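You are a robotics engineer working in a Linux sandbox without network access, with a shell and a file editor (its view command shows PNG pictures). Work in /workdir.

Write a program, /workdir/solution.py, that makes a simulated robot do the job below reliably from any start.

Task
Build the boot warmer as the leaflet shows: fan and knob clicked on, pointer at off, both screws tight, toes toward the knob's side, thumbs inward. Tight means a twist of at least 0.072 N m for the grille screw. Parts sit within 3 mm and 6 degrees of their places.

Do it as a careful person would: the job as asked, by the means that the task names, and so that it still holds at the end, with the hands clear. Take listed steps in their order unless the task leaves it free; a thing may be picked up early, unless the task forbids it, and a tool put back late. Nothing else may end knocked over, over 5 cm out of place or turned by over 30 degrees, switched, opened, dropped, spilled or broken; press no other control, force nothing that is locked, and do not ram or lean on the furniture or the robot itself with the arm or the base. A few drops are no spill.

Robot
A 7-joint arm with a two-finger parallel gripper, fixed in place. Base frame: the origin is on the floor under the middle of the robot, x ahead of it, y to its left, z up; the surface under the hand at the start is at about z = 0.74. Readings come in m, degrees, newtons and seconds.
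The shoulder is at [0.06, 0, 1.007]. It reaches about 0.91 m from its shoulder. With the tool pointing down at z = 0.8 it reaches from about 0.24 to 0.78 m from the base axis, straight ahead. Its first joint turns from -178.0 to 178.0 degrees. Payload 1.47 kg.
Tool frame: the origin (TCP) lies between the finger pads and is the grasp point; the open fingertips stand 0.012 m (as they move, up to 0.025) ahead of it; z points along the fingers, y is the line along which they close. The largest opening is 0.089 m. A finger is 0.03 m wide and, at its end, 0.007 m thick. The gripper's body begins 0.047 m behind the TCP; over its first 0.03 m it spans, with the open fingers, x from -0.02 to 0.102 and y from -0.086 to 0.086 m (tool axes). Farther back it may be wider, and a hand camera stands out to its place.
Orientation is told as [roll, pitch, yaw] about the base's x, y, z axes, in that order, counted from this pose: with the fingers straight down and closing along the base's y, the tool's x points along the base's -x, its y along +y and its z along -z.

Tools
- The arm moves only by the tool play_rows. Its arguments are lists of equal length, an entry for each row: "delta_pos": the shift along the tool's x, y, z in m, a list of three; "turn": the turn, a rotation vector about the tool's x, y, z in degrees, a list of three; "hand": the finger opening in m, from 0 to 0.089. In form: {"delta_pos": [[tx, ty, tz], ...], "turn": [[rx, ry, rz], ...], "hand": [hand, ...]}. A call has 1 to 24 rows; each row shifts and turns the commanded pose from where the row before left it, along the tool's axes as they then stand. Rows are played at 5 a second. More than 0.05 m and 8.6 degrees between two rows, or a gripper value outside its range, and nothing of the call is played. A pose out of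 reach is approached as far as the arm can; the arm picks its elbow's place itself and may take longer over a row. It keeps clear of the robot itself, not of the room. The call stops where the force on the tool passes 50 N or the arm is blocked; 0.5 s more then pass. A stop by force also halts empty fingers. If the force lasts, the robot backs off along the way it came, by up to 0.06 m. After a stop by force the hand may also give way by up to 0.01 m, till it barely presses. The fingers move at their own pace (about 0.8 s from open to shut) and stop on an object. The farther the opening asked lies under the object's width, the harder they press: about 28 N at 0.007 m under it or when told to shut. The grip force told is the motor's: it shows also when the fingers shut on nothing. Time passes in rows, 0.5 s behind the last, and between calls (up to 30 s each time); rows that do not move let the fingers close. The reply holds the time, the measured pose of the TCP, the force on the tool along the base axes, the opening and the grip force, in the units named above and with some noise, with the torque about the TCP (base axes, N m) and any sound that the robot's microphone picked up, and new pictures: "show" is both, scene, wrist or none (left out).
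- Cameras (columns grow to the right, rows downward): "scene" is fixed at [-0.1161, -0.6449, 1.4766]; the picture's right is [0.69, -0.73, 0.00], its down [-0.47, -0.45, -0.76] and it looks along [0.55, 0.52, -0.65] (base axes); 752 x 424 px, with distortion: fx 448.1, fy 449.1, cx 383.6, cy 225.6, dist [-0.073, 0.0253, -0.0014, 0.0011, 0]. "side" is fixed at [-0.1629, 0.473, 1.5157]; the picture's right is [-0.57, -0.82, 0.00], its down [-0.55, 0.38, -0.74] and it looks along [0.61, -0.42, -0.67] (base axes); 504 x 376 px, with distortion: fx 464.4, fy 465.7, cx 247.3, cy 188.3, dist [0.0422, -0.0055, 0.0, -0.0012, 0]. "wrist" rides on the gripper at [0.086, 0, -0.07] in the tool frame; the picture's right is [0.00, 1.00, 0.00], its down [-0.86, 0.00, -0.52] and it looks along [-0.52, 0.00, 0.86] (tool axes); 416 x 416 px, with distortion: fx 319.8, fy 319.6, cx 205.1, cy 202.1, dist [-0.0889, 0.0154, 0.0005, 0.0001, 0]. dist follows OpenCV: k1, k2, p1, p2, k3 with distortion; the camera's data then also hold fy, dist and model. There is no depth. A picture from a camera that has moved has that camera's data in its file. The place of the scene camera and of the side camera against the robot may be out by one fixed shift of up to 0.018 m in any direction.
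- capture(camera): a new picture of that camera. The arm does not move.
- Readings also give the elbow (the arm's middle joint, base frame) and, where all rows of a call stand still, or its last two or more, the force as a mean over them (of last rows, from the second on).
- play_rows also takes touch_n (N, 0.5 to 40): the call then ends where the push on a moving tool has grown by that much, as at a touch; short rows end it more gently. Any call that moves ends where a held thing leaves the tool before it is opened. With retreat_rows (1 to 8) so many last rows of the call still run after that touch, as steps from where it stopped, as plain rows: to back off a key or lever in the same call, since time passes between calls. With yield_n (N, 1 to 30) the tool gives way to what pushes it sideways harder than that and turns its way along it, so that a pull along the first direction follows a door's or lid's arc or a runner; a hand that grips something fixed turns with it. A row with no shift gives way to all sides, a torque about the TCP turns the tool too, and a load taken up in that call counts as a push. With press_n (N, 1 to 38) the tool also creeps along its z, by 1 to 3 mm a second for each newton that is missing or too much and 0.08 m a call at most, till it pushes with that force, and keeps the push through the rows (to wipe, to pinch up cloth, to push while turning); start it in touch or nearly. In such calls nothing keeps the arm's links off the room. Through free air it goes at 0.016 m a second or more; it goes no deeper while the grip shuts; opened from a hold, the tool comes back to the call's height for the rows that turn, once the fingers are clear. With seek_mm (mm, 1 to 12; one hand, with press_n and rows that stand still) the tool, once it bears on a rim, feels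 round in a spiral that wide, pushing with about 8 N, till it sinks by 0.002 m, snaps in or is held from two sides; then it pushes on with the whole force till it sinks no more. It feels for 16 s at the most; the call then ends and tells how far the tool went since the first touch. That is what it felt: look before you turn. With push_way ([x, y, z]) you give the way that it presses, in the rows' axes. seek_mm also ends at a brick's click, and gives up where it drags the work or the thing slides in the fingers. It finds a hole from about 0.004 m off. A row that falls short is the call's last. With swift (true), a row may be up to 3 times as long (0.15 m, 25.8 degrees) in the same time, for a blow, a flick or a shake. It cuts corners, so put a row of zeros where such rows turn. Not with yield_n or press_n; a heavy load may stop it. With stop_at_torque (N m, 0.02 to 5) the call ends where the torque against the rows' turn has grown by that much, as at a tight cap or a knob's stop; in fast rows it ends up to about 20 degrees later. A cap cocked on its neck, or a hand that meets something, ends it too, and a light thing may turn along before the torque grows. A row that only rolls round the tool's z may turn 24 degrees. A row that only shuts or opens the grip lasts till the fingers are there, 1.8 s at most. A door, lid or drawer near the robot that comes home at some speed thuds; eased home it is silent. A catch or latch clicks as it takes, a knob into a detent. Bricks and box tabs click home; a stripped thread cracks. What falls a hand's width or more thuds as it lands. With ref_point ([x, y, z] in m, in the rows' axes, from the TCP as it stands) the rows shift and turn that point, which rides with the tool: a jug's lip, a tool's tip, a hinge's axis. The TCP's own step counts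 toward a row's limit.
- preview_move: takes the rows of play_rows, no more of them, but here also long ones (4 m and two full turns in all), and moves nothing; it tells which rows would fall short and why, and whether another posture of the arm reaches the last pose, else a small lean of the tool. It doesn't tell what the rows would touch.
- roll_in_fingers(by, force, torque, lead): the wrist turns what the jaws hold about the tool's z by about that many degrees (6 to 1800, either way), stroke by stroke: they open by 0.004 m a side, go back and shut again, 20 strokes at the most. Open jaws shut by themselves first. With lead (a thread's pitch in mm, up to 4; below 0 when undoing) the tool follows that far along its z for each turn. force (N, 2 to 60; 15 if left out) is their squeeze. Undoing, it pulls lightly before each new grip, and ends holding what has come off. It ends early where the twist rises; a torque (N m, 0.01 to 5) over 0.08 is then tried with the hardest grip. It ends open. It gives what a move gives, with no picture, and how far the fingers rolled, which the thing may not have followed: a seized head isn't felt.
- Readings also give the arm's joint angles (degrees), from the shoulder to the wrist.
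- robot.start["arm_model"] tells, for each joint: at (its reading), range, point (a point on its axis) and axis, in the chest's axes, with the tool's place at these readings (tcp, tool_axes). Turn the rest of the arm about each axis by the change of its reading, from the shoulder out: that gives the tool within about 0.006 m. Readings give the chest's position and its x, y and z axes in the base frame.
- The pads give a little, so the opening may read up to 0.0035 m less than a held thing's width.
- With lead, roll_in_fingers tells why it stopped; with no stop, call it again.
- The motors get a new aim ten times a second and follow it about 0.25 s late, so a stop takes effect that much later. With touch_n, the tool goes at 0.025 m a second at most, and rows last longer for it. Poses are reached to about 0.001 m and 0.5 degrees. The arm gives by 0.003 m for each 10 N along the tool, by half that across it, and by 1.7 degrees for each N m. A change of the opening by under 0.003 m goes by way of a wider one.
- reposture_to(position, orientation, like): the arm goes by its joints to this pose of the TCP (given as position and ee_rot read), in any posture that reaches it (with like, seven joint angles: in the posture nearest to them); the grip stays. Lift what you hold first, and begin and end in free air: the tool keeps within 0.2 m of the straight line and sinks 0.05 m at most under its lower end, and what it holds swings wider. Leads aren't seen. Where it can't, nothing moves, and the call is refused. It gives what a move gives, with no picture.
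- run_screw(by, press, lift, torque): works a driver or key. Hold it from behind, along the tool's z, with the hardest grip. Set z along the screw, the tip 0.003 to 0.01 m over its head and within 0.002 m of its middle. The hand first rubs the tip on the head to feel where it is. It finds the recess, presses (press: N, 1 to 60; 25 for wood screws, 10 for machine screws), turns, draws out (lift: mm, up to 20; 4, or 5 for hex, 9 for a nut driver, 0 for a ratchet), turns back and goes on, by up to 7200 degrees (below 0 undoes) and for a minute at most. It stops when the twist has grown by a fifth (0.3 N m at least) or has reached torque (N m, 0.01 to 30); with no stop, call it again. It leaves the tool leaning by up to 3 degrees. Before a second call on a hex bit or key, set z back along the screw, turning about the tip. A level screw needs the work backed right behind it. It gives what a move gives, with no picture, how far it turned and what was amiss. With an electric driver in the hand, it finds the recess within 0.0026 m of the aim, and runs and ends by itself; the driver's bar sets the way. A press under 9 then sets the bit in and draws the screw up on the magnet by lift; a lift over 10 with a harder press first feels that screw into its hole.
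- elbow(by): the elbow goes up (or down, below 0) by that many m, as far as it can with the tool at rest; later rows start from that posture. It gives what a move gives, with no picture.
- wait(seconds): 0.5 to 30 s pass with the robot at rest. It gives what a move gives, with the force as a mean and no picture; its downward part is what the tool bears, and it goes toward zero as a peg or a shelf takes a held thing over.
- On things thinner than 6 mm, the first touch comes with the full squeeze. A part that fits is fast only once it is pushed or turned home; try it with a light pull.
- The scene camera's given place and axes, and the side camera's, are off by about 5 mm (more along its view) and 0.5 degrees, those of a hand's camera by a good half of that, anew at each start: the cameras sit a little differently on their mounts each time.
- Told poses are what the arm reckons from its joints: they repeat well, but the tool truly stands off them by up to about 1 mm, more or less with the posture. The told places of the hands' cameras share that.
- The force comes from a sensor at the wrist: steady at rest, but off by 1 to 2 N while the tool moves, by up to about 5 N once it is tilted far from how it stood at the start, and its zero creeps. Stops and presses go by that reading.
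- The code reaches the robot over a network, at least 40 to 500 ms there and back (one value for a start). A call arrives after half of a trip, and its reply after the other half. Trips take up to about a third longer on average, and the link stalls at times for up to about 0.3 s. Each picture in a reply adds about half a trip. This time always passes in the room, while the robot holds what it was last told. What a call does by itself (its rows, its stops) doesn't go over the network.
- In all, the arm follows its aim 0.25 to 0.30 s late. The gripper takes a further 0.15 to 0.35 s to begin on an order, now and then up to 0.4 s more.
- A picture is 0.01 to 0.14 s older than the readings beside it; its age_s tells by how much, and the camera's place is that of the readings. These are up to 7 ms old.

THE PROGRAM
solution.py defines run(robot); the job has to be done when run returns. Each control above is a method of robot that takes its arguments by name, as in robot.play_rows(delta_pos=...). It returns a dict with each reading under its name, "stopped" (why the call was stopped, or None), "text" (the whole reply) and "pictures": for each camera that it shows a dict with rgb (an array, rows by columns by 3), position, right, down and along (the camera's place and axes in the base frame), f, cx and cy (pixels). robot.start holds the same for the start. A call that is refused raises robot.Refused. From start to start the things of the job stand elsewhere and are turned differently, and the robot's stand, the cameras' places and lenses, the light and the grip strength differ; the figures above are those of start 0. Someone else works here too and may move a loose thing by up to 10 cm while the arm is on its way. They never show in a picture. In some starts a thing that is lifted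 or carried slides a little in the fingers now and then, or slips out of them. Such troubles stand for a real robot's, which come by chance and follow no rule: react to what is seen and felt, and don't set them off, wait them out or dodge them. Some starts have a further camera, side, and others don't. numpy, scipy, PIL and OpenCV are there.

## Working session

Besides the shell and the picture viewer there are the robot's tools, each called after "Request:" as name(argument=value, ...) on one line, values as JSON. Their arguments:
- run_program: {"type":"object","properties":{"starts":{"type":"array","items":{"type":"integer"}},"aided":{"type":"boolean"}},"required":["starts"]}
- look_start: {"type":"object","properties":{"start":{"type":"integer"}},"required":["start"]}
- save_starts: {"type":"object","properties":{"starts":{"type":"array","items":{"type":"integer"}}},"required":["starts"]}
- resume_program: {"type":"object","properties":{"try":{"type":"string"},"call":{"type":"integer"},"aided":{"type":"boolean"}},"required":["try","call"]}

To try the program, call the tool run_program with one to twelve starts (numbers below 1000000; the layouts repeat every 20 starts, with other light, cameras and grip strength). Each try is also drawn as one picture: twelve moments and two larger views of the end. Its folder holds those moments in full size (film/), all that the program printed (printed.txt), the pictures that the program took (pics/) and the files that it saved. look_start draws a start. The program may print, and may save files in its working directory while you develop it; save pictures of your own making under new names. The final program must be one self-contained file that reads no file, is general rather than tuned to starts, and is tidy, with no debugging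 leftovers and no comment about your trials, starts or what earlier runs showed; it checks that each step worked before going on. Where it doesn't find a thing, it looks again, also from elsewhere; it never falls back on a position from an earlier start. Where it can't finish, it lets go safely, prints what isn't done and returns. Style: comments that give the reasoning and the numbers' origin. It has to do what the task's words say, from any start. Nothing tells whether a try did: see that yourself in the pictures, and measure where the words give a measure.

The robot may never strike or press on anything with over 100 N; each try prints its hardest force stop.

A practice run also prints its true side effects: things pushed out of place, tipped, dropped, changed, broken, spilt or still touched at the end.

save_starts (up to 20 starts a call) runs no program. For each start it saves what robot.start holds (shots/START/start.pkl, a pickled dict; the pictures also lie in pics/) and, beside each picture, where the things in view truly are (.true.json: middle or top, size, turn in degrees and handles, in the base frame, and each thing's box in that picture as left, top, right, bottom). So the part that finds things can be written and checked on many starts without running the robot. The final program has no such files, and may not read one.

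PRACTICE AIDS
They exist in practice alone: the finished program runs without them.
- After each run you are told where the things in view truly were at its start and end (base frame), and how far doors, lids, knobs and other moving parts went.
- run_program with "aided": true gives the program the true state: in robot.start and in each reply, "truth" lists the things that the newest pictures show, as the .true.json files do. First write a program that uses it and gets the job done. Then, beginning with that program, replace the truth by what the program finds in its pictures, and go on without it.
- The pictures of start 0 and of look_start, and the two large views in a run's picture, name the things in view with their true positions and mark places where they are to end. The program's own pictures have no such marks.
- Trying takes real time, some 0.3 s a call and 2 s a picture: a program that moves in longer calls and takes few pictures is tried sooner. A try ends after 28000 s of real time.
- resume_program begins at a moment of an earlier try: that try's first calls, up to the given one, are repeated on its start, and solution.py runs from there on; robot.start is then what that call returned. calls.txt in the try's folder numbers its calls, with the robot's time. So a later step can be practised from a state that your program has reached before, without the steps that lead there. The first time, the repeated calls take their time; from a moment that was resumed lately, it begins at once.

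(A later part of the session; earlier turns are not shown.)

```bash
cd /workdir && cat devtail.py x_drop.py x_log.py build.py res.py x_res.py lib.py ed.py L.sh C.sh
```

```text
# ======== development only
import pickle as _pk, time as _tm, os as _os, builtins as _bi, traceback as _tb
_P=[None]; _L=open('log.txt','w'); _J=[None]; _N=[0,0]; _depth=[0]
def _log(*a): _bi.print(*a,file=_L,flush=True)
def _clk(): return _J[0].arm.reply['clock'] if _J[0] and hasattr(_J[0],'arm') else 0
def print(*a):
    _log(f'[{_clk():.0f} #{_N[0]}] >>>',*a)
    if not str(a[0]).startswith(('fitted','tightened')): _bi.print(f'{_clk():.0f}',*a)
def _f(F): return f'({F[0,3]*1e3:.1f},{F[1,3]*1e3:.1f},{F[2,3]*1e3:.1f};{heading(F[:,0]):.1f})'
def _d(A,B):
    D=inverse(A)@B; return f'd{np.round(D[:3,3]*1e3,1).tolist()} r{np.round(rotation_vector(D[:3,:3]),1).tolist()}'
class _R:
    def __init__(s,r): s.r=r; s.start=r.start; s.Refused=r.Refused
    def __getattr__(s,n):
        def f(**k):
            try: o=getattr(s.r,n)(**k)
            except s.Refused as e: _log('   REFUSED',n,str(e)[:200]); raise
            _N[0]+=1
            ex=[l for l in o['text'].split('\n') if l.split(':')[0] not in ('clock','position','ee_rot','force','torque','opening','gripper_force','joint angles','elbow','chest position','chest axes','mean force',"joints allow a turn about the tool's z of")]
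            if n!='capture':
                _log(f"      #{_N[0]} {n[:4]}{len(k.get('hand',[])) or ''} {('T%g'%k['touch_n']) if 'touch_n' in k else ''} t{o['clock']:.0f} p{o['position']} {o['ee_rot']} F{o['force']} Tz{o['torque'][2]} op{o['opening']*1e3:.1f}/{o['gripper_force']} q7 {o['joint angles'][6]:.0f}",[e[:160] for e in ex] or '')
            s.last=o; return o
        return f
def _state(j):
    b=j.bench
    return None if b is None else dict(base=b.base.frame,leaflet=b.leaflet.frame,things=[(t.kind.name,t.frame,t.fitted) for t in b.things],held=j.held and j.held.kind.name,hold=j.hold,mount=j.arm.mount)
_look=Arm.look
def _lk(self):
    p=_look(self); _N[1]+=1; o=self.robot.last; p.n=_N[1]; p.truth=o.get('truth',[]); _P[0]=p
    _pk.dump(dict(data=o['pictures']['wrist'],tool=p.tool,opening=p.opening,mount=self.mount,truth=p.truth,state=_state(_J[0]),clock=o.get('clock')),open(f'p{_N[1]:03d}.pkl','wb'))
    _log(f'      picture {_N[1]}'); j=_J[0]
    if j.held:
        t=_true(p,j.held.kind,p.tool@j.hold)
        if t: _log(f'   p{p.n} true-held',np.round(p.tool[:3,:3].T@(np.array(t['centre'])-carry(p.tool@j.hold,j.held.kind.shape.middle))*1e3,1).tolist(),'yaw',round(wrap(t['yaw']-heading((p.tool@j.hold)[:,0]),360/(j.held.kind.turns or 360))),'tilt',t['tilt'],'op',round(p.opening*1e3,1))
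    return p
def _true(p,kind,F):
    c=[t for t in p.truth if t['name']=={'grille':'fan grille','screw':'grille screw','knob':'timer knob'}.get(kind.name,kind.name) or (kind is KNOB and 'knob' in t['name'])]
    t=min(c,key=lambda t:np.linalg.norm(np.array(t['centre'])-carry(F,kind.shape.middle)),default=None)
    return t if t and np.linalg.norm(np.array(t['centre'])-carry(F,kind.shape.middle))<0.06 else None
def _mount(s,c,r,t,*a): _log('   mount',np.round(s.arm.mount[:3,3]*1e3,2),rotation_vector(s.arm.mount[:3,:3]).round(2),'missing',[k.name for k in s.bench.missing()])
Arm.look=_lk
def _wrap(cls,name,before=None,after=None):
    fn=getattr(cls,name)
    def g(self,*a,**k):
        c=before(self,*a,**k) if before else None; t=_tm.process_time()
        r=fn(self,*a,**k)
        if after: after(self,c,r,_tm.process_time()-t,*a)
        return r
    setattr(cls,name,g)
def _way(w): return 'NO WAY' if not w.grasp else f'{w.thing.kind.name} {_f(w.thing.frame)} cost {w.cost:.1f} w {w.grasp.width*1e3:.0f} gap {w.grasp.gap*1e3:.1f} tilt {tilt_of(w.grasp.tool(w.thing.frame)):.0f} skew {w.skew} tips {np.round(carry(inverse(w.grasp.hold),[0,0,tip_depth(w.grasp.width)])*1e3,1).tolist()} short {w.short*1e3:.0f}'
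_wrap(Handling,'take',lambda s,w:_log(f'[{_clk():.0f}] take',_way(w)))
for _n in ('look_around','look_everywhere','shift','set_down','recover','clear_way'): _wrap(Handling,_n,lambda s,*a,_n=_n,**k:_log(f'[{_clk():.0f}] {_n}'))
_wrap(Handling,'check_hold',lambda s,p:s.hold,lambda s,c,r,t,*a:_log(f'   hold',_d(inverse(c),inverse(s.hold)) if c is not s.hold and not np.allclose(c,s.hold) else 'same',f'cpu {t:.1f}'))
_wrap(Job,'check_base',lambda s,*a:s.bench.base.frame,lambda s,c,r,t,*a:_log(f'   base {r:.2f}',_d(c,s.bench.base.frame),_f(s.bench.base.frame)))
_wrap(Job,'press_home',None,lambda s,c,r,t,seat,home,short:_log(f'   press {r} left {(s.arm.tool[2,3]-home[2,3])*1e3:.1f} short {short*1e3:.0f}'))
_wrap(Job,'find_mouth',None,lambda s,c,r,t,seat,*a:seat.mouth and _log('   mouth',np.round(r*1e3,1).tolist()))
_E=[]
_go0=Handling.go
def _go1(s,tool,*a,**k):
    _go0(s,tool,*a,**k)
    if s.held: _E.append(np.round(((s.arm.tool@s.hold)[:2,3]-(tool@s.hold)[:2,3])*1e3,1).tolist())
Handling.go=_go1
_wrap(Job,'enter',lambda *a:_E.clear(),lambda s,c,r,t,seat,rim:_log(f'   enter {r} at {(s.arm.tool[2,3]-rim[2,3])*1e3:.1f}',_E,np.round(((s.arm.tool@s.hold)[:2,3]-(rim@s.hold)[:2,3])*1e3,1).tolist()))
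_wrap(Job,'follow_driver',None,lambda s,c,r,t,*a:_log('   driver lean',r[0],'G',round(r[1]*1e3),f'cpu {t:.1f}'))
_wrap(Bench,'review',lambda s,p,target=None:{t:t.frame for t in s.things},lambda s,c,r,t,p,*a:_log('   review',[f'{x.kind.name} {x.score:.2f} {gap_between(F,x.frame)[0]*1e3:.1f}mm {gap_between(F,x.frame)[1]:.0f}d' for x,F in c.items() if x.frame is not F],'GONE',[x.kind.name for x in r],f'cpu {t:.1f}'))
_wrap(Bench,'search',lambda s,*a,**k:list(s.things),lambda s,c,r,t,*a:_log('   search',[k.name for k in a[1]] if len(a[1])<9 else 'all',a[2:],[f'{x.kind.name} {x.score:.2f} {_f(x.frame)}'+('' if x.kind is DRIVER or abs(x.frame[2,2])>.99 else ' FALLEN') for x in s.things if x not in c],f'cpu {t:.1f}'))
def _sit(s,c,r,t,thing):
    tt=_true(_P[0],thing.kind,thing.frame)
    _log('   sitting',thing.kind.name,r if r is None else round(r*1e3,1),f'pics {_N[1]-c} p{_N[1]} cpu {t:.1f}',tt and (np.round((np.array(tt['centre'])-thing.middle)*1e3,1).tolist(),round(wrap(tt['yaw']-heading(thing.frame[:,0]),360/(thing.kind.turns or 360))),tt['tilt']))
_wrap(Job,'sitting',lambda s,*a:_N[1],_sit)
def _snap(s,*a,**k):
    b=s.bench
    _pk.dump(dict(state=_state(s),bare=b.bare,top=b.top.corners,homes={k.name:v for k,v in s.homes.items()},call=_N[0],aim=s.arm.aim,hand=s.arm.hand,start={k:v for k,v in s.robot.start.items() if k!='pictures'},done=[x.thing is not None for x in s.seats],screws=len(s.loose_screws)),open(f'at{_N[0]:04d}.p','wb'))
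    _log(f'[{_clk():.0f}] ==== call {_N[0]}',a[0].__name__,[x.kind.name for x in a[1:]])
_wrap(Job,'attempt',_snap); _wrap(Handling,'survey',None,_mount)
_init=Job.__init__
def _in(s,r): _J[0]=s; _init(s,r)
Job.__init__=_in
_run=run
def run(robot):
    try: _run(_R(robot))
    except Exception: _log(_tb.format_exc()); raise

import random as _rd
_todo=[None]
_take=Handling.take
def _tk(self,way):
    _take(self,way)
    if _todo[0] is way.thing.kind:
        _todo[0]=None; self.rise()
        to=(self.bench.base.frame[:3,3]-self.arm.aim[:3,3])*[1,1,0]; d=np.linalg.norm(to)
        rng=np.random.default_rng(_N[0]); self.arm.move(shifted(self.arm.aim,unit(to)*max(0,d-0.25)*rng.random()))
        st=(unit(to)*0.035)@self.arm.aim[:3,:3]; op=min(0.089,self.held_opening+0.012)
        self.arm.note(self.robot.play_rows(delta_pos=[st.tolist()]*4,turn=[[0,0,0]]*4,hand=[op]*4)); self.arm.aim=self.arm.tool
        self.arm.grip(max(0,self.held_opening-0.009)); _log('   DROPPED',way.thing.kind.name); self.check_grip()
Handling.take=_tk
def _drv(self):
    if not self.held: self.take_driver()
    self.set_driver_straight(); self.put_driver_back()
def _build(self):
    self.survey(); bad=[]
    for i,seat in enumerate(self.seats):
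        if seat.kind is KNOB:
            _todo[0]=DRIVER
            try: self.attempt(_drv.__get__(self),times=4); self.attempt(self.tidy,times=4)
            except Setback as e: print('FAILED driver',e); self.give_up()
        if seat.kind in (COLLAR,BOOT,GLOVE) and not any(s.thing and s.kind is (GLOVE_TUBE if seat.kind is GLOVE else BOOT_TUBE) and apart(s.frame,seat.frame)<.01 for s in self.seats): continue
        _todo[0]=seat.kind
        try: self.attempt(self.fit_part,seat,times=4); print('fitted',seat.kind.name)
        except Setback as e:
            print('FAILED',seat.kind.name)
            try: self.recover()
            except Setback: pass
Job.build=_build
_print=print
def print(*a):
    if 'slipped' in str(a[0]) or 'not done' in str(a[0]): _log(f'[{_clk():.0f} #{_N[0]}] >>>',*a)
    else: _print(*a)

_ti=Job.tidy
def tidy(self):
    _ti(self)
    for seat in self.seats:
        if seat.kind is SCREW: self.sitting(seat.thing)
Job.tidy=tidy
import glob,sys
src='\n\n'.join(open(f).read().strip('\n')+'\n' for f in sorted(glob.glob('/workdir/src/*.py')))
if 'final' not in sys.argv: src+=open('/workdir/devtail.py').read()
for a in sys.argv[1:]:
    if a.endswith('.py'): src+=open(a).read()
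open('/workdir/solution.py','w').write(src); compile(src,'solution.py','exec'); print(len(src.split('\n')),'lines')
"""res.py run call [patches]: builds solution.py that continues from the snapshot at<call>.p; prints the call to resume from"""
import sys,base64,zlib,subprocess,re,glob
run,call=sys.argv[1],int(sys.argv[2])
blob=base64.b64encode(zlib.compress(open(f'runs/{run}/at{call:04d}.p','rb').read())).decode()
calls=[int(m[1]) for m in re.finditer(r'^      #(\d+) ',open(f'runs/{run}/log.txt').read(),re.M) if int(m[1])<=call]
open('x_res.py','w').write(f'''
_BLOB={blob!r}
def _load(robot):
    import base64,zlib
    S=_pk.loads(zlib.decompress(base64.b64decode(_BLOB))); st=S['state']; r=_R(robot); now=robot.start; r.start=S['start']
    j=Job(r); j.arm.note(now); j.arm.aim=S['aim']; j.arm.hand=S['hand']; j.arm.mount=st['mount']; _N[0]={calls[-1]}
    K={{k.name:k for k in LOOSE_KINDS}}; b=Bench.__new__(Bench); b.base=Thing(BASE,st['base']); b.leaflet=Thing(LEAFLET,st['leaflet']); b.things=[]; b.bare=S['bare']; b.top=Solid(S['top'])
    for n,F,f in st['things']: t=Thing(K[n],F); t.fitted=f; b.things.append(t)
    j.bench=b; j.planner=Planner(j.arm.chain,b); j.homes={{K[k]:v for k,v in S['homes'].items()}}
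    for seat,d in zip(j.seats,S['done']):
        if d: seat.thing=min([t for t in b.things if t.kind is seat.kind],key=lambda t:apart(t.frame,b.base.frame@seat.frame))
    j.loose_screws=j.loose_screws[2-S['screws']:]
    return j
def _go_on(j):
    for seat in j.seats:
        if seat.kind is KNOB and j.loose_screws: j.attempt(j.tighten_screws,times=20); j.attempt(j.tidy)
        if not seat.thing: j.attempt(j.fit_part,seat)
def run(robot):
    try: _go_on(_load(robot))
    except Exception: _log(_tb.format_exc()); raise
''')
subprocess.run(['python3','build.py','x_res.py']+sys.argv[3:]); print('resume from call',calls[-1])

_BLOB='eJztnQl8FOXdx3chEAjQqlCq4hGt7ZtSSBNuUN8nEHSsURRUtEAMm2QgCZts2Gy4hIoHSvquReuiYj05BDyiWBU8N2hVtNJyVYwKhkMDBQytR+sF75y7s88+z+7M7uz8d4fn6+dDNs/zn2d+z3eeOXYTcGHW0l0nOSQWBPL8XRp8Lh8fEF9mlbsa+IC/b11jbf3c/LIKj5fPr210+6pdXq9rbsDfs8zLV3jqGnzexgpf4O6Av4tUGfBn11XKJXcHShyLAsXO8sDtgQmBvBJnSVZJ1m2Bqmx/l0rf3Hpe3KjTtBGBpsVyf2e/84LAuHHjLj0uIP1R4vAFypuKF84di674b++K4OQdZ1757fEO5FA46+RrZtzoaUNT5fbgjUqd2t+3e/MrG37/Yqg+kqNo5oU5O1fUH6T0h+sCQgx/tpt3TXPzvkBV16ru4syqekTOq7eQtHXBl+tPXfZocOKmw7vzvgsnvZq7I++UonaktAfVOrV/2XIvcu0NUJM2c3vm9Wlu15e0q6+qum56Q6BUOIw9yj0eX26dZ948Nx8zedeFr01dcc9fggUrr3z6mqUdoWSzvrjxwt5oL1LakVqn9pf+5ONnfj/rfVOSN90eqDonVsgS59Qzb1rYEfzTuZdMWPO7t0IhupfPPaP1/l1IaUeXKnVqf5+mAYPefWibWSH9Pae7PbN4PVpfP/Xq1pc3Hgn+6+1riy/+/c5QosXbl3/5xab3UYfcjtQ6tX/cS66dM+e9EKQlMaq1IFZI/rS//3XFhEPopHN+vWD0mrbQoHcu/M29/x7Vin4stwcrlTq1f/7zz5598eodZoX092io8PKzK73Vs3hvTKtPP3TZG3fV1gWXPPX0iA+OdAQvf6cz+sq5Dt317P2Hqh/ZgZ5/5PDGGbc+GSx4bH37xm7r0OjP/nDLaXs60PJfP7g7e8SL6J4vV/YY9UV4ffTbs37/8sCTwZ83drq/W78D+gMLWetzKzxutyt24BvOvntq6YaP0MS8D6es33k4tON1jz30fcmuVrUdqXVqf8EtHy/YVNBm2tnFxQr5+KRvHske0RHc3A0dO9jvvVDIpT3HdM4btR/9TW5HTyh1an//v5d1av58t2lnV/eGCr7Ol1vvqYzp9NbOg+4JNm0OnrLkd6P2nxuOc9rZtb0/mr0d9Zbb0S1Kndq/5LLJb47quTMqznGJDsNOJ8YKWVBwz1Wbbu8IVj+OfpHb+mYoxOYjuWvzt+1ESjtS69R+bvV937RWbzXNadaMOk95TJ2nD+p04+4xu4L/XflS3crG8BL9JfqiZP6pH6Cv5HbUT6lT+7u9/fjeZza+a9pFoLt0x/I1lse+sJ7yUuMV7b/qQA/8PNvT72h4sZbdUFj+9ZB29KDcjvoodWp/r5qShwv/btqtoKo2Vsif5Sw9Om7aAdT7qQ8vvuC5/eGjO+nSwhmj29R2pNap/T2bGlf9e+Mu045+jny/iiu1R0nZgkd77A4Oytp8Vd7o8Bq4cvL1lz3c+1NUKLejXkpdSOoV3Xe3zdlimtT5sUKev+XSHxZXfI5Gtu+98vJe4bvPVfyynINDWtV2NFKpU/tzV5Vm/2WdaU8q/p6zPZ5Kvi633O2pmBFT69rbht7y54vGo715T/zj2PHwST7ff/LX/YSr/SdyO7pPqVP75+QvW/dB7/fMO7WmuepyZ1fxvDtm3GzlMXuy/DgdGn7/HQMenPrPNlR/kfyYPQZ7HN8z/ey1dYvpj9sTNpy16NB4fXfXxe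KqnVbt9vHe3HpX7BvBv4rlPKdgefYpeS9W3h68i7092Bsn7zuzXnv49F/re3sg5u063VvtjvM8OFB2h05XMuFuS5Q5vHsR5j5OViNvZcSsXaRHrZhRJygRBmJRh60fOunjzp+gCUrU57CoRxrcW3++hB517LdHDrWM1B216olYISuUY3opduyHFv1vr+0T9qIpSvjF2LHfNXnbwvU3mRaS92dV8e7KwDjhq8cde7niQ6ivqmbUL/j2nflBvF0fR4M/mXry22unr9D3HrFLraexLvZ72aerz5vxg6AUVX19Qc6nY4OXzG2a/OMF16LvRx6fsubuUcF3vpuf2/e1sag5u/TeL4W6Y8XfX3vg1hp07SPLXhrnLUZnOP/H/fSia4OPvzv22LGba4JXrR320b+Ful88fMfe2XPrKVe1yJyN4ucQXsIpdflK5+VFTiHpSf5O5YXazxDmkz5DGOPo1cmYTwaDwWAwGAwGg8FgMBgMBoPBYDAYDAaDwWAwGAwGg8FgMBgMBoPBYDAYDAaDwWAwGAwGg8FgMBgMBoPBYDAYDAaDwWAwGAwGg8FgMBgMBoPBYDAYDAEnENDzNgkofTbxB6bPHv7g9NnCH6A+O/iD1Mf8nfD+mL1kgLTH9J3g9tiDS3IweUnB7CUF05cMTF5SMHtJwewlBbOXFOljLxO1po89B6kr3Y0C6KOvPrzLmfZLEkIfxQihy0lek2lE+vgjdQnf032nBWnjj9il+Etjgenij9yl+ktfgenhj9ZF3yJdALAXbYPaQ90ibQCwR7fE/OmDHoGWzjIfRrHcXZQOaoeD+aNAD0BLZ6ERY1hsLkoHtSOy11InRrDWW5QOagfWba0UA1iqLUoHtQPvt9iKfqy0Fqkp9N4C7yClAzCjDwul6YGWDsSNHgBdkaClA3GjB0BXJGjpQNzoAdAVCVo6EDd6AHRFgpYOxI0eAF2RoKUDcaMHQFckaOlA3OgB0BUJWjoQN3oAdEWClg7EjR4AXZGgpQNxowdAVyRo6UDc6AHQFQlaOhA3egB0RYKWDsSNHgBdkaClA3GjB0BXJGjpQNzoAdAVCVo6EDd6AHRFgpYOxI0eAF2RoKUDcaMHQFdEKOlg5OggRdNPegBsGKu16Cb2VMyafoLbq7+8lon+Yvda6i+6PX2IPQ/mLx6xp5HM3I1ubid/iaw/A6PrHiX9/cUSmMzM4wxvG38x5pHc1OOMb8RfRt5/EyLp8Ylbn8D+khyBPnC6YKa95B9fMu/+a67ApIemhbNMh1HMcxc9z6QHyAB/KfsAJsGBKelA1OjCLF8mQQqXzvffNPNHCweiRg+ArohQ4oG40QOkKxKUdDBydACoigQtHYgbPQC6IkJJByNHB4CqiJDSpfP9F9ZWNJR0MHJ0AKiKCCUdjBwdAKoiQkkHI0cHgKqIUNLByNEBdRYW+SLsmZQOxI0eaHNI9P1/spDSZdj9l95jAYR4VisxBH0KFovT7jqDoM6CCdMFbVbMlj5S4gl3FiHOXhZTq05aycxfwv7UXYBOMaWk2J8RcxlpOcX+DCVJzQxTS9r4M+w7PUjYi766mFa0XZlpL9nfEYjvLzOvavpJzl/s7R3MX7L+Mva81EsK9amfg8FMzCJS7c/m+lLvz+aY5y96rHCRsUgmTc0SkvMX3UouxH6vMuWzso6k9OH+iJXq5zD2xDR/hA9d1SLmj6Ywoi3qCihVGHgPl4kQ5ei1iH9H8Gfv1Ue7Z+oTGF+w9PhsZ320S5Zp/uz+FEjUZ56/E+39L7k1CX/EfVo0NysgzNkceU765wd29mcq0g6i9mj9JFNHSvUR1dlKnwXrz96kVB/zZ6Y/Wz5IW+bPhpc+EWv82XLpSVjjL/L3cO30cxF9GmLOVZc/u2JkDRkfRO3Hys2eBCTJ24vnz6l8iGArbSFS708tSkl8cCzwJ73SfOOwk0xr1p8T+9M+txZr1p/ywmGnlScRMdmUrz+byXNgP0FL1fpLYX5oYsozbf3Z12AcfSY+vxizqHfX0FjjLzNcJEJ4pilef7TXGY5l/tRSk/NDo5lriv05bfmrMNauP7vZs+r5xY4rT0Y71VT6s6c9y56fTwB/qbh/aAQStjJtEoBop5o6f0R9NvNHPoONDpLI5plMxFwTNRDPn/qDEBvqjFh/JBMGByFvbUdzMpFzTdH6U34z3ya3DEfEPCJmmxp/Eb9IrnPINEf7ZBsbXaPF8af59Q3dY6Y32lMr5f6kkvCPQGygT4NF/pQlb6NroELq/WE/tbSDP8r9I2XrT+8lL3Pc6r38mXb9yxw1+pBvihb6s5tAh47FZ5o/O9pz6BKY3DChigy6tBnBKn9R+myi07L1Z9MT2Jz7h94P8HWPlzlY5C9cloI5QGKpPzvC/CWHJf5iDJPpiq1Zf+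pPV1I2DTAs8Kf55NR+Aq1Zfw5Dw2USFvmzLcxfcsTzl9wbOLk38++ydFLr74T6AXoK/dl3BVrmz6YC4/pzausMD6KpUSspQ5g3JUuJ7w83glk19lOAGAchMzHsL0mg52s2VvsjIeWAFpEg0O4woHUYBloYBi0ehBpdmD3/ZLenxINQowv6JBKbfqLiInaNxUvnqyN9CglOPyl9FH8Ztf7oPVZAiWexFf3QZ0BoS70+O/qLVZxifRnrjzwny/3R2tMHQ3MyZsKoO5InWnvaYGhOxkwYlkfwpA5lpRJDpNCfwQ3o/gjtaYOhSRl3YWyLaFGU5vTByJwMy0gASjyLrejHyLxSYyxqN6R41ovRiYGppcJX1E4o8SDU6MLQ3FIgLGofhHgZfv+NPVdzvGGDRsWz3Itekp+pGdaiR8UGt9iKfpR4yczUJHNEUZTm9CEUL/GZmuaOIIrSnD5o0zF/xjHBn6kCifHs6A8fI4X+0vlvz2lCG59oCj6XJsWLbk4fNOES92eiQEI8e/pzpuQUJsVLe39yQLMUJAc5Xfr7SxdI8dL+/ptGEOOBmNEHrK1oKPFA3OgB0hUJSjwQN3qAdEWCEg/EjR4gXZGgxANxowdIVyQo8UDc6AHSFQlKPBA3eoB0RYAWD0KNLiBlkaDEA3GjB0hXJCjxQNzoAdIVAVo8CDW6gJRFgBYPQo0uIGWRoMQDcaMHSFckouI5SM3pg8kTN2kYTbwTwZ+J40XFOwH8hcYxYTw8niOD/cXp1tRFv0oUPF7m+ovXr62MfpUoeLwM9Sf30fup/pIVSEloqRMj0GcRaYb5IxPHiC4fJvqjJbRai26o0zAgRC6KOSDzp3PWyemziz/DJ3CMoU5Qf0n8ZmoykBNabUU/9HmE5mONuNDuCAmtlmKAGBNRg1tnz0lef9YaMUb8iVgoz0n0Z6EN48SZiIXmtLvNHGLOxDpt2r1mFACKYgGtwzDQwnCgfRgF2hcOtA+jQPvCgNZhGGhhGNA6DAMtDANah2GghWFA6zAMtDAMaB3GgTYWCbQNw0ALw4H2YRRoXzjQPowC7QsH2odRoH3hQPswCrQvHGgfhoEWhgGtwzDQwjCgdRgF2hcOtA/DQAvDgNZhGGhhGNA6DAMtDANah2GghWFA6zAKtC8MaB2GgRaGAa3DMNDCMKB1GAZaGAa0DsNAC8OB9mEYaGEY0DoMAy0MA1qHUaB9YUDrMAy0MAxoHYaBFoYBrcMw0MIwoHUYBloYBrQOw0ALw4DWYRhoYRjQOgwDLQwH2odRoH3hQPswCrQvHGgfRoH2hQGtwzDQwjCgdRgH2lgk0DaMA20sAmgZCQCtTCT9/5kwOpDeQoT/tnvGAeotRJr/Lf0YAItTSfe/Z04FWpxKuv9FcxrQ3kJAi0gQaG1hoE0kBrS1MNAmEgPamgq0h0SB9iYDbSFxoM05M1meIw38QQtIElhZmW4vJmY5i/gHehkMU2CLyQjO0B+MhCD8y8y0LkYkTsK3Ts03zJ8xnNJ/Ef/3X8g4mYQT++rQPOWABMpYog3CZck4Is9f9Z+aDT0rM+gQzmDsnQpAqIzEGf4S510uIxrN3Rf3x05iFeK/Z43/oIz4b7xbk88G0P+NbeBg6Ysz4m0HE5ggzvCfTpI/0HBpjfKBqEP5Qlp7zF5cYq0/0GDpD/bmDfcHFyyNcZK+UW0xe4kh+9IuP+hEGULEh38Z/Qu4wDjV331k9gyhff/L1p4R8B95sFM3AbQfsjgd7BOXZGDykoCduQxGOhP9mxvsjDWf0MeowDkykBPvoz/tR3fhaYenT/tQlOLohNOXNDEGBJmRtZitj/lLyl7EiJZPBgCz7WmGtHYiUJiu7wT7EMZse6EhrZtCBsLsMBgMBoPBYDAYDAaDwWDYlqUz+8gvAr5Aub+zz1MfqOpa1b3EsShQ1eP2wIRAXomz5LySzrcFqno3jZna2eH4dvyGsxYdakWX5excUX/hP9HK+guFV1uCeLv4Z87O79DVe+b1aea2ovOaOeFVuB5vV+s7/XLKkte/2oJeEZub20P1eLtaf7242/Fb0HWDRd4I1ePteH29tP+NUfVqO55nnNTfFsTzqO1q/WPLRLaiR6S6cD3ertZPlbb/AD0hzWtfqB5vV+uLpPl0RNXj7Wp9lZAyb0pHVB68Ha+vkb6G/ePtan1f6UWHMo8DoXq8Xa0/LOrd8zl6VqoL1+Ptar13msjnaKJ0XA6G6vF2tf4Saf19jhaKZfXherxdrf+vtG6PoDXS8QnX4+1qfX9hNhvOOoLk9R6ux9vV+q+V7/HzBW9X66UTsUuVp5ZvCCwI+LMqXG53oOQ1f2dXdS3h3MwqyZLOzeKFn2y79Yf/HO9Av0U/ren36LTgphH11z8w5afB/eNfvyh441505+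whWy4Q2pvH7psr1AVvmrn009vP5oIX72jqU//wi+j5Vb+d9mZr3+B5q3+26Y/ncOjgqkFzjgt1VfnN//hsxWEU+0JyVA6eVeWqqwxw6A9XzCr74Kkn/V0afC6vT5hInj+7Qbi61POVgXH+LB8/xxe4brrT4ahweypmjMotyC/Iqfc0VPuqPXWjcicX5A8tHD50QO5AoX3IsCEDcgvzCwYPGlyaw/NlXo9PqigYIGxVKP5RUJozzeOt4MPNBUqzz+Od2Uho99TzddV106X9jhgxIme6t1qI5i1ThhHT1Hiq63y5rrrpbr5BGGBkobjxwMEj80cIX4YPyR8khCoYnj9cbBwh5hgxTGwbWDh0aP5wIai73DNb2nFh4ZDB0kwKhw8TJzJoSGFpTkUV3+DLjZhxQUFBoTxj6YWwv4JhI9VK1xwpxWQ5hVQzSJ7LAGXbQdIm2jZlwkJraWnA30UyHeDUA+bvpu49UBrI41Dbkil5X72+hAuu3vjqqpMfaOPQ0Vsvd4764wre31W2LtWpm3PoRenEuD/Uwvu7SPoiy6JeCMPJRyVuXbZylITl9MLL97299+bR/l4RB0ozmZ7awyWNXDSxRR6wpfgz6VLBtUzwvyewmSuadFh+0VLcU2m5RulqqZglFQuTkY6g7ObVMW+88/lfv+OCb93+q049f/MSh7746Nwtn04dw/t/FHkk5frTh+09dEbxQC6ovkBHzygesGreHN6vOZ5irVR+VJl6sL9SHnIgdfcPDYIrIhtU63hhEj5vo69K3JF4BmbVuWr5gD9nWrXbx3tz612VAX/XCr7O55UPBtrTNLzkrdVHuWDLip05F9av5FB7x4PPDvzRRN6f1VA9T6l6SmzJOk3z4s7yy7f9a+33vL/zXNfsANfC58pHJcsn7ClQ4hB26fH4yoTzv2yePEZ7c595e7hmDh0o/MXBOTuO8Y1CwJouwgVBqHXV5QrH2e3mAzXZQou0wWeC9uuHIi64o5u4xT+ELU8S9/o4X9NdrXnm06mjm4ZfxqGXV+276j9/a+XQMnmN8jU9nOJKuKZIylXTU/iuxFHTS90wnEb80ucGTZruDaIg4fhWasLs/OT8yklnPMmhrVXeZ3L/8oCw4WhR3RpNmJXyUBx6aMP4Q4vO2sCh5XX33nHFJ+crYYr4uGF2/PDFCxct14YpFzTm+hrLtWbapSzdOLRN3KGwKTpYLx6+mTHDvCKe7FN+qZqpbIsT5pD0eDFYE6ZHpXAu5lZ43G6XVxOnVRx//GHhgjLyOuEIbRfGkG1p4oQWzlrlGoIW3+17peZ336purnTEc6McfE0cyU2dZ968iHWzS1iY37XXcmi7uiYOyGtbE2eNPBiHnpWPEIeaZU26D9VBZZ1pVvF0t2cWjx+rVukIXcKh9zc9J+oR0khfx2nSLFOdSEq++UhY12pi+VhVtMRL87p4LX9Dk6annCbKzvuzpBxc8IWsU8XdCXneky6EmjxPiFe60U0cuv/h18RyDq2TD7FqpyLe2jmo1Mc5q7aLVYcWCafX6dKeEjmrWq4y6axqk3etWUAJnFWuqWadVfvVOLu/ke48iZxVLf1NO6v2ttxyiuBdWECrpRtEQmfVdXHXsc6z6tO+4m35Ug5tkVJdmchZVXR9PDn6z6pWYcG4/2+scK86cpdwgzgnkbOqpShunuizSrxzzq7iebd25YizPXcrF3xVWPaPvruRdONcqwpcLR6oykkcui9y5YyPd6gOiPfBPz0WIUe6hec2VHj52doLMpovWGnggi8LjoqX3iRsqzyuhPPcrK6Y0IuAcmNW88Q9y6WVNoFv5P3dXd7aslpPpWBFfAjq5PLhz4ft8kVZ83z4zwvFk13oOkk654XnQ+XpuKVitvRCeLTyCg+bvPoM18LLF0HhXtEWfjZrKVUeyYpKF2paybXd1Nppj8StvbZFrS2KVSukrBefi0NPmsoZSHja1tP9zJDaN98fcRsX3NT54o9LKxZz6L0tvdf2L7hG7n61z75Xtk8Sut9aMNH95dnCst/8bfGxKXdtlbs/fv7jt1CfU7jgn7fMv1V4LTw91fQ964pZU3V1t915/N7zfFcLb0+eWz74gR8FOfTWNPlJXXg2dc2pDj1NR2UPPw+L3cEOMdG4C7ig8Of5m4euweZ429Gud2x46W0uuP+GZ4+9WVsqLKWlp/ZfVvCavPW2ovULh9QK4dpvLH+hecFEDu0Tz6qWW+Stj5wpOpjMoQ+HSsucC67Lndxy+rB98tYfSjrGCXX5lxxYfWZ76A2C3H3NZfeVdf06ILwlV0OEn+S7NrirK+X3DE0ywtO2r6JeefN258C2Xv1mat68LftbdplnW66w/H0ej7tM+35DHZVDxeLBG+TikLJneRKh1tD7EiVP3JSNjf6sSk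+ddFYsFmnSIk5CvBg0BEo6Neb/P5W6LLI='
def _load(robot):
    import base64,zlib
    S=_pk.loads(zlib.decompress(base64.b64decode(_BLOB))); st=S['state']; r=_R(robot); now=robot.start; r.start=S['start']
    j=Job(r); j.arm.note(now); j.arm.aim=S['aim']; j.arm.hand=S['hand']; j.arm.mount=st['mount']; _N[0]=189
    K={k.name:k for k in LOOSE_KINDS}; b=Bench.__new__(Bench); b.base=Thing(BASE,st['base']); b.leaflet=Thing(LEAFLET,st['leaflet']); b.things=[]; b.bare=S['bare']; b.top=Solid(S['top'])
    for n,F,f in st['things']: t=Thing(K[n],F); t.fitted=f; b.things.append(t)
    j.bench=b; j.planner=Planner(j.arm.chain,b); j.homes={K[k]:v for k,v in S['homes'].items()}
    for seat,d in zip(j.seats,S['done']):
        if d: seat.thing=min([t for t in b.things if t.kind is seat.kind],key=lambda t:apart(t.frame,b.base.frame@seat.frame))
    j.loose_screws=j.loose_screws[2-S['screws']:]
    return j
def _go_on(j):
    for seat in j.seats:
        if seat.kind is KNOB and j.loose_screws: j.attempt(j.tighten_screws)
        if not seat.thing: j.attempt(j.fit_part,seat)
def run(robot):
    try: _go_on(_load(robot))
    except Exception: _log(_tb.format_exc()); raise
import sys,glob,pickle,json,time
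for _f in sorted(glob.glob('/workdir/src/*.py')): exec(compile(open(_f).read(),_f,'exec'))
from mont import mont,gam
def cam_in_tool(st):
    m=st['arm_model']; A=np.array(st['chest axes']).T
    T=pose(A@m['tcp']+st['chest position'],Rotation.from_matrix(A@np.array(m['tool_axes']).T).as_matrix())
    return inverse(T)@Picture(st['pictures']['wrist']).told
CIT=cam_in_tool(pickle.load(open('/workdir/shots/0/start.pkl','rb')))
def load(f,mount=np.eye(4)):
    o=pickle.load(open(f,'rb')); p=Picture(o['pictures']['wrist'],o.get('arm',{}).get('opening',0.089))
    p.frame=p.told@mount; p.truth=o.get('truth',[]); return p
def overlay(p,shape,frame,size=280,g=0.75,others=(),half=None):
    c=p.project(carry(frame,shape.middle)); u=p.project(carry(frame,shape.corners)); h=half or max(18,np.abs(u-c).max()*1.15); k=size/2/h
    im=cv2.warpAffine(gam(p.rgb,g)[...,::-1].copy(),np.array([[k,0,size/2-k*c[0]],[0,k,size/2-k*c[1]]]),(size,size),flags=cv2.INTER_CUBIC)
    e=Edges(p,shape,frame,2,others)
    for q,w,o in zip(p.project(carry(frame,e.points)),e.weights,e.offsets):
        cv2.circle(im,tuple(((q-c)*k*8+size*4).astype(int)),8,(0,255,0) if abs(o)<.7 and w>.3 else (0,0,255),-1,cv2.LINE_AA,3)
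    return im
def draw(p,shapes,g=0.8):
    im=gam(p.rgb,g)[...,::-1].copy()
    for sh,F in shapes:
        if not p.shows(carry(F,sh.corners)).any(): continue
        e=Edges(p,sh,F,2,[s for s in shapes if s[1] is not F])
        for q,w,o in zip(p.project(carry(F,e.points)),e.weights,e.offsets): cv2.circle(im,tuple((q*8).astype(int)),4,(0,255,0) if abs(o)<1 and w>.3 else (0,0,255),-1,cv2.LINE_AA,3)
    return im
def xyy(F): return (np.round(F[:3,3]*1000,1).tolist(),round(float(heading(F[:,0])),1))
KINDS={k.name:k for k in LOOSE_KINDS}
def pic(run,n):
    o=pickle.load(open(f'/workdir/runs/{run}/p{n:03d}.pkl','rb')); p=Picture(o['data'],o['opening']); p.frame=p.told@o['mount']; p.truth=o['truth']; p.state=o['state']; p.clock=o['clock']; p.n=n; return p
def shapes_of(p,held=True):
    s=p.state
    if not s: return []
    L=[(BASE.shape,s['base'])]+[(KINDS[n].shape,F) for n,F,_ in s['things']]
    if s['held'] and held: L.append((KINDS[s['held']].shape,p.tool@s['hold']))
    return L
def sheet(run,ns,out='v/a.png',cols=4,dr=True,size=416):
    ims=[]
    for n in ns:
        p=pic(run,n); im=draw(p,shapes_of(p)) if dr else gam(p.rgb,0.8)[...,::-1].copy(); ims.append(cv2.resize(im,(size,size),interpolation=cv2.INTER_AREA))
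    mont(ims,cols,out,list(ns))
def job_at(run,call):
    S=pickle.load(open(f'/workdir/runs/{run}/at{call:04d}.p','rb')); st=S['state']
    class R: start=S['start']
    j=Job(R); j.arm.mount=st['mount']; b=Bench.__new__(Bench); b.base=Thing(BASE,st['base']); b.leaflet=Thing(LEAFLET,st['leaflet']); b.things=[]; b.bare=S['bare']; b.top=Solid(S['top'])
    for n,F,f in st['things']: t=Thing(KINDS[n],F); t.fitted=f; b.things.append(t)
    j.bench=b; j.planner=Planner(j.arm.chain,b); j.homes={KINDS[k]:v for k,v in S['homes'].items()}; return j
def sub(f,a,b,cnt=1):
    s=open(f).read(); assert s.count(a)>=1,(f,a[:60]); open(f,'w').write(s.replace(a,b,cnt))
def between(f,a,b,new):
    s=open(f).read(); i=s.index(a); j=s.index(b,i) if b else len(s); open(f,'w').write(s[:i]+new+s[j:])
A='src/f_arm.py'; H='src/i_handling.py'; J='src/j_job.py'; G='src/g_plan.py'; F='src/e_find.py'; P='src/d_parts.py'; C='src/c_edges.py'; S='src/h_steps.py'
#!/bin/bash
# L.sh run [from] [to]: log without calls
grep -v "^      #" runs/$1/log.txt | grep -v "^      pic" | grep -v "==== call" | sed 's/GONE \[\] cpu.*//; s/ r\[-\?0.0, -\?0.0, / r[/; s/, 0.0\] r/] r/' | sed -n "${2:-1},${3:-999}p" | cut -c1-${4:-170}
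#!/bin/bash
# C.sh run from to : calls
awk -v a=$2 -v b=$3 '{ if (match($0,/^      #[0-9]+/)) n=substr($1,2)+0; if (n>=a && n<=b) print }' runs/$1/log.txt | grep -v "^      pic" | sed 's/^ *//; s/stopped in row [0-9]*: //; s/; the commanded pose.*//; s/the force on the tool changed by as much as was asked/TOUCH/; s/, /,/g' | cut -c1-${4:-260}
```

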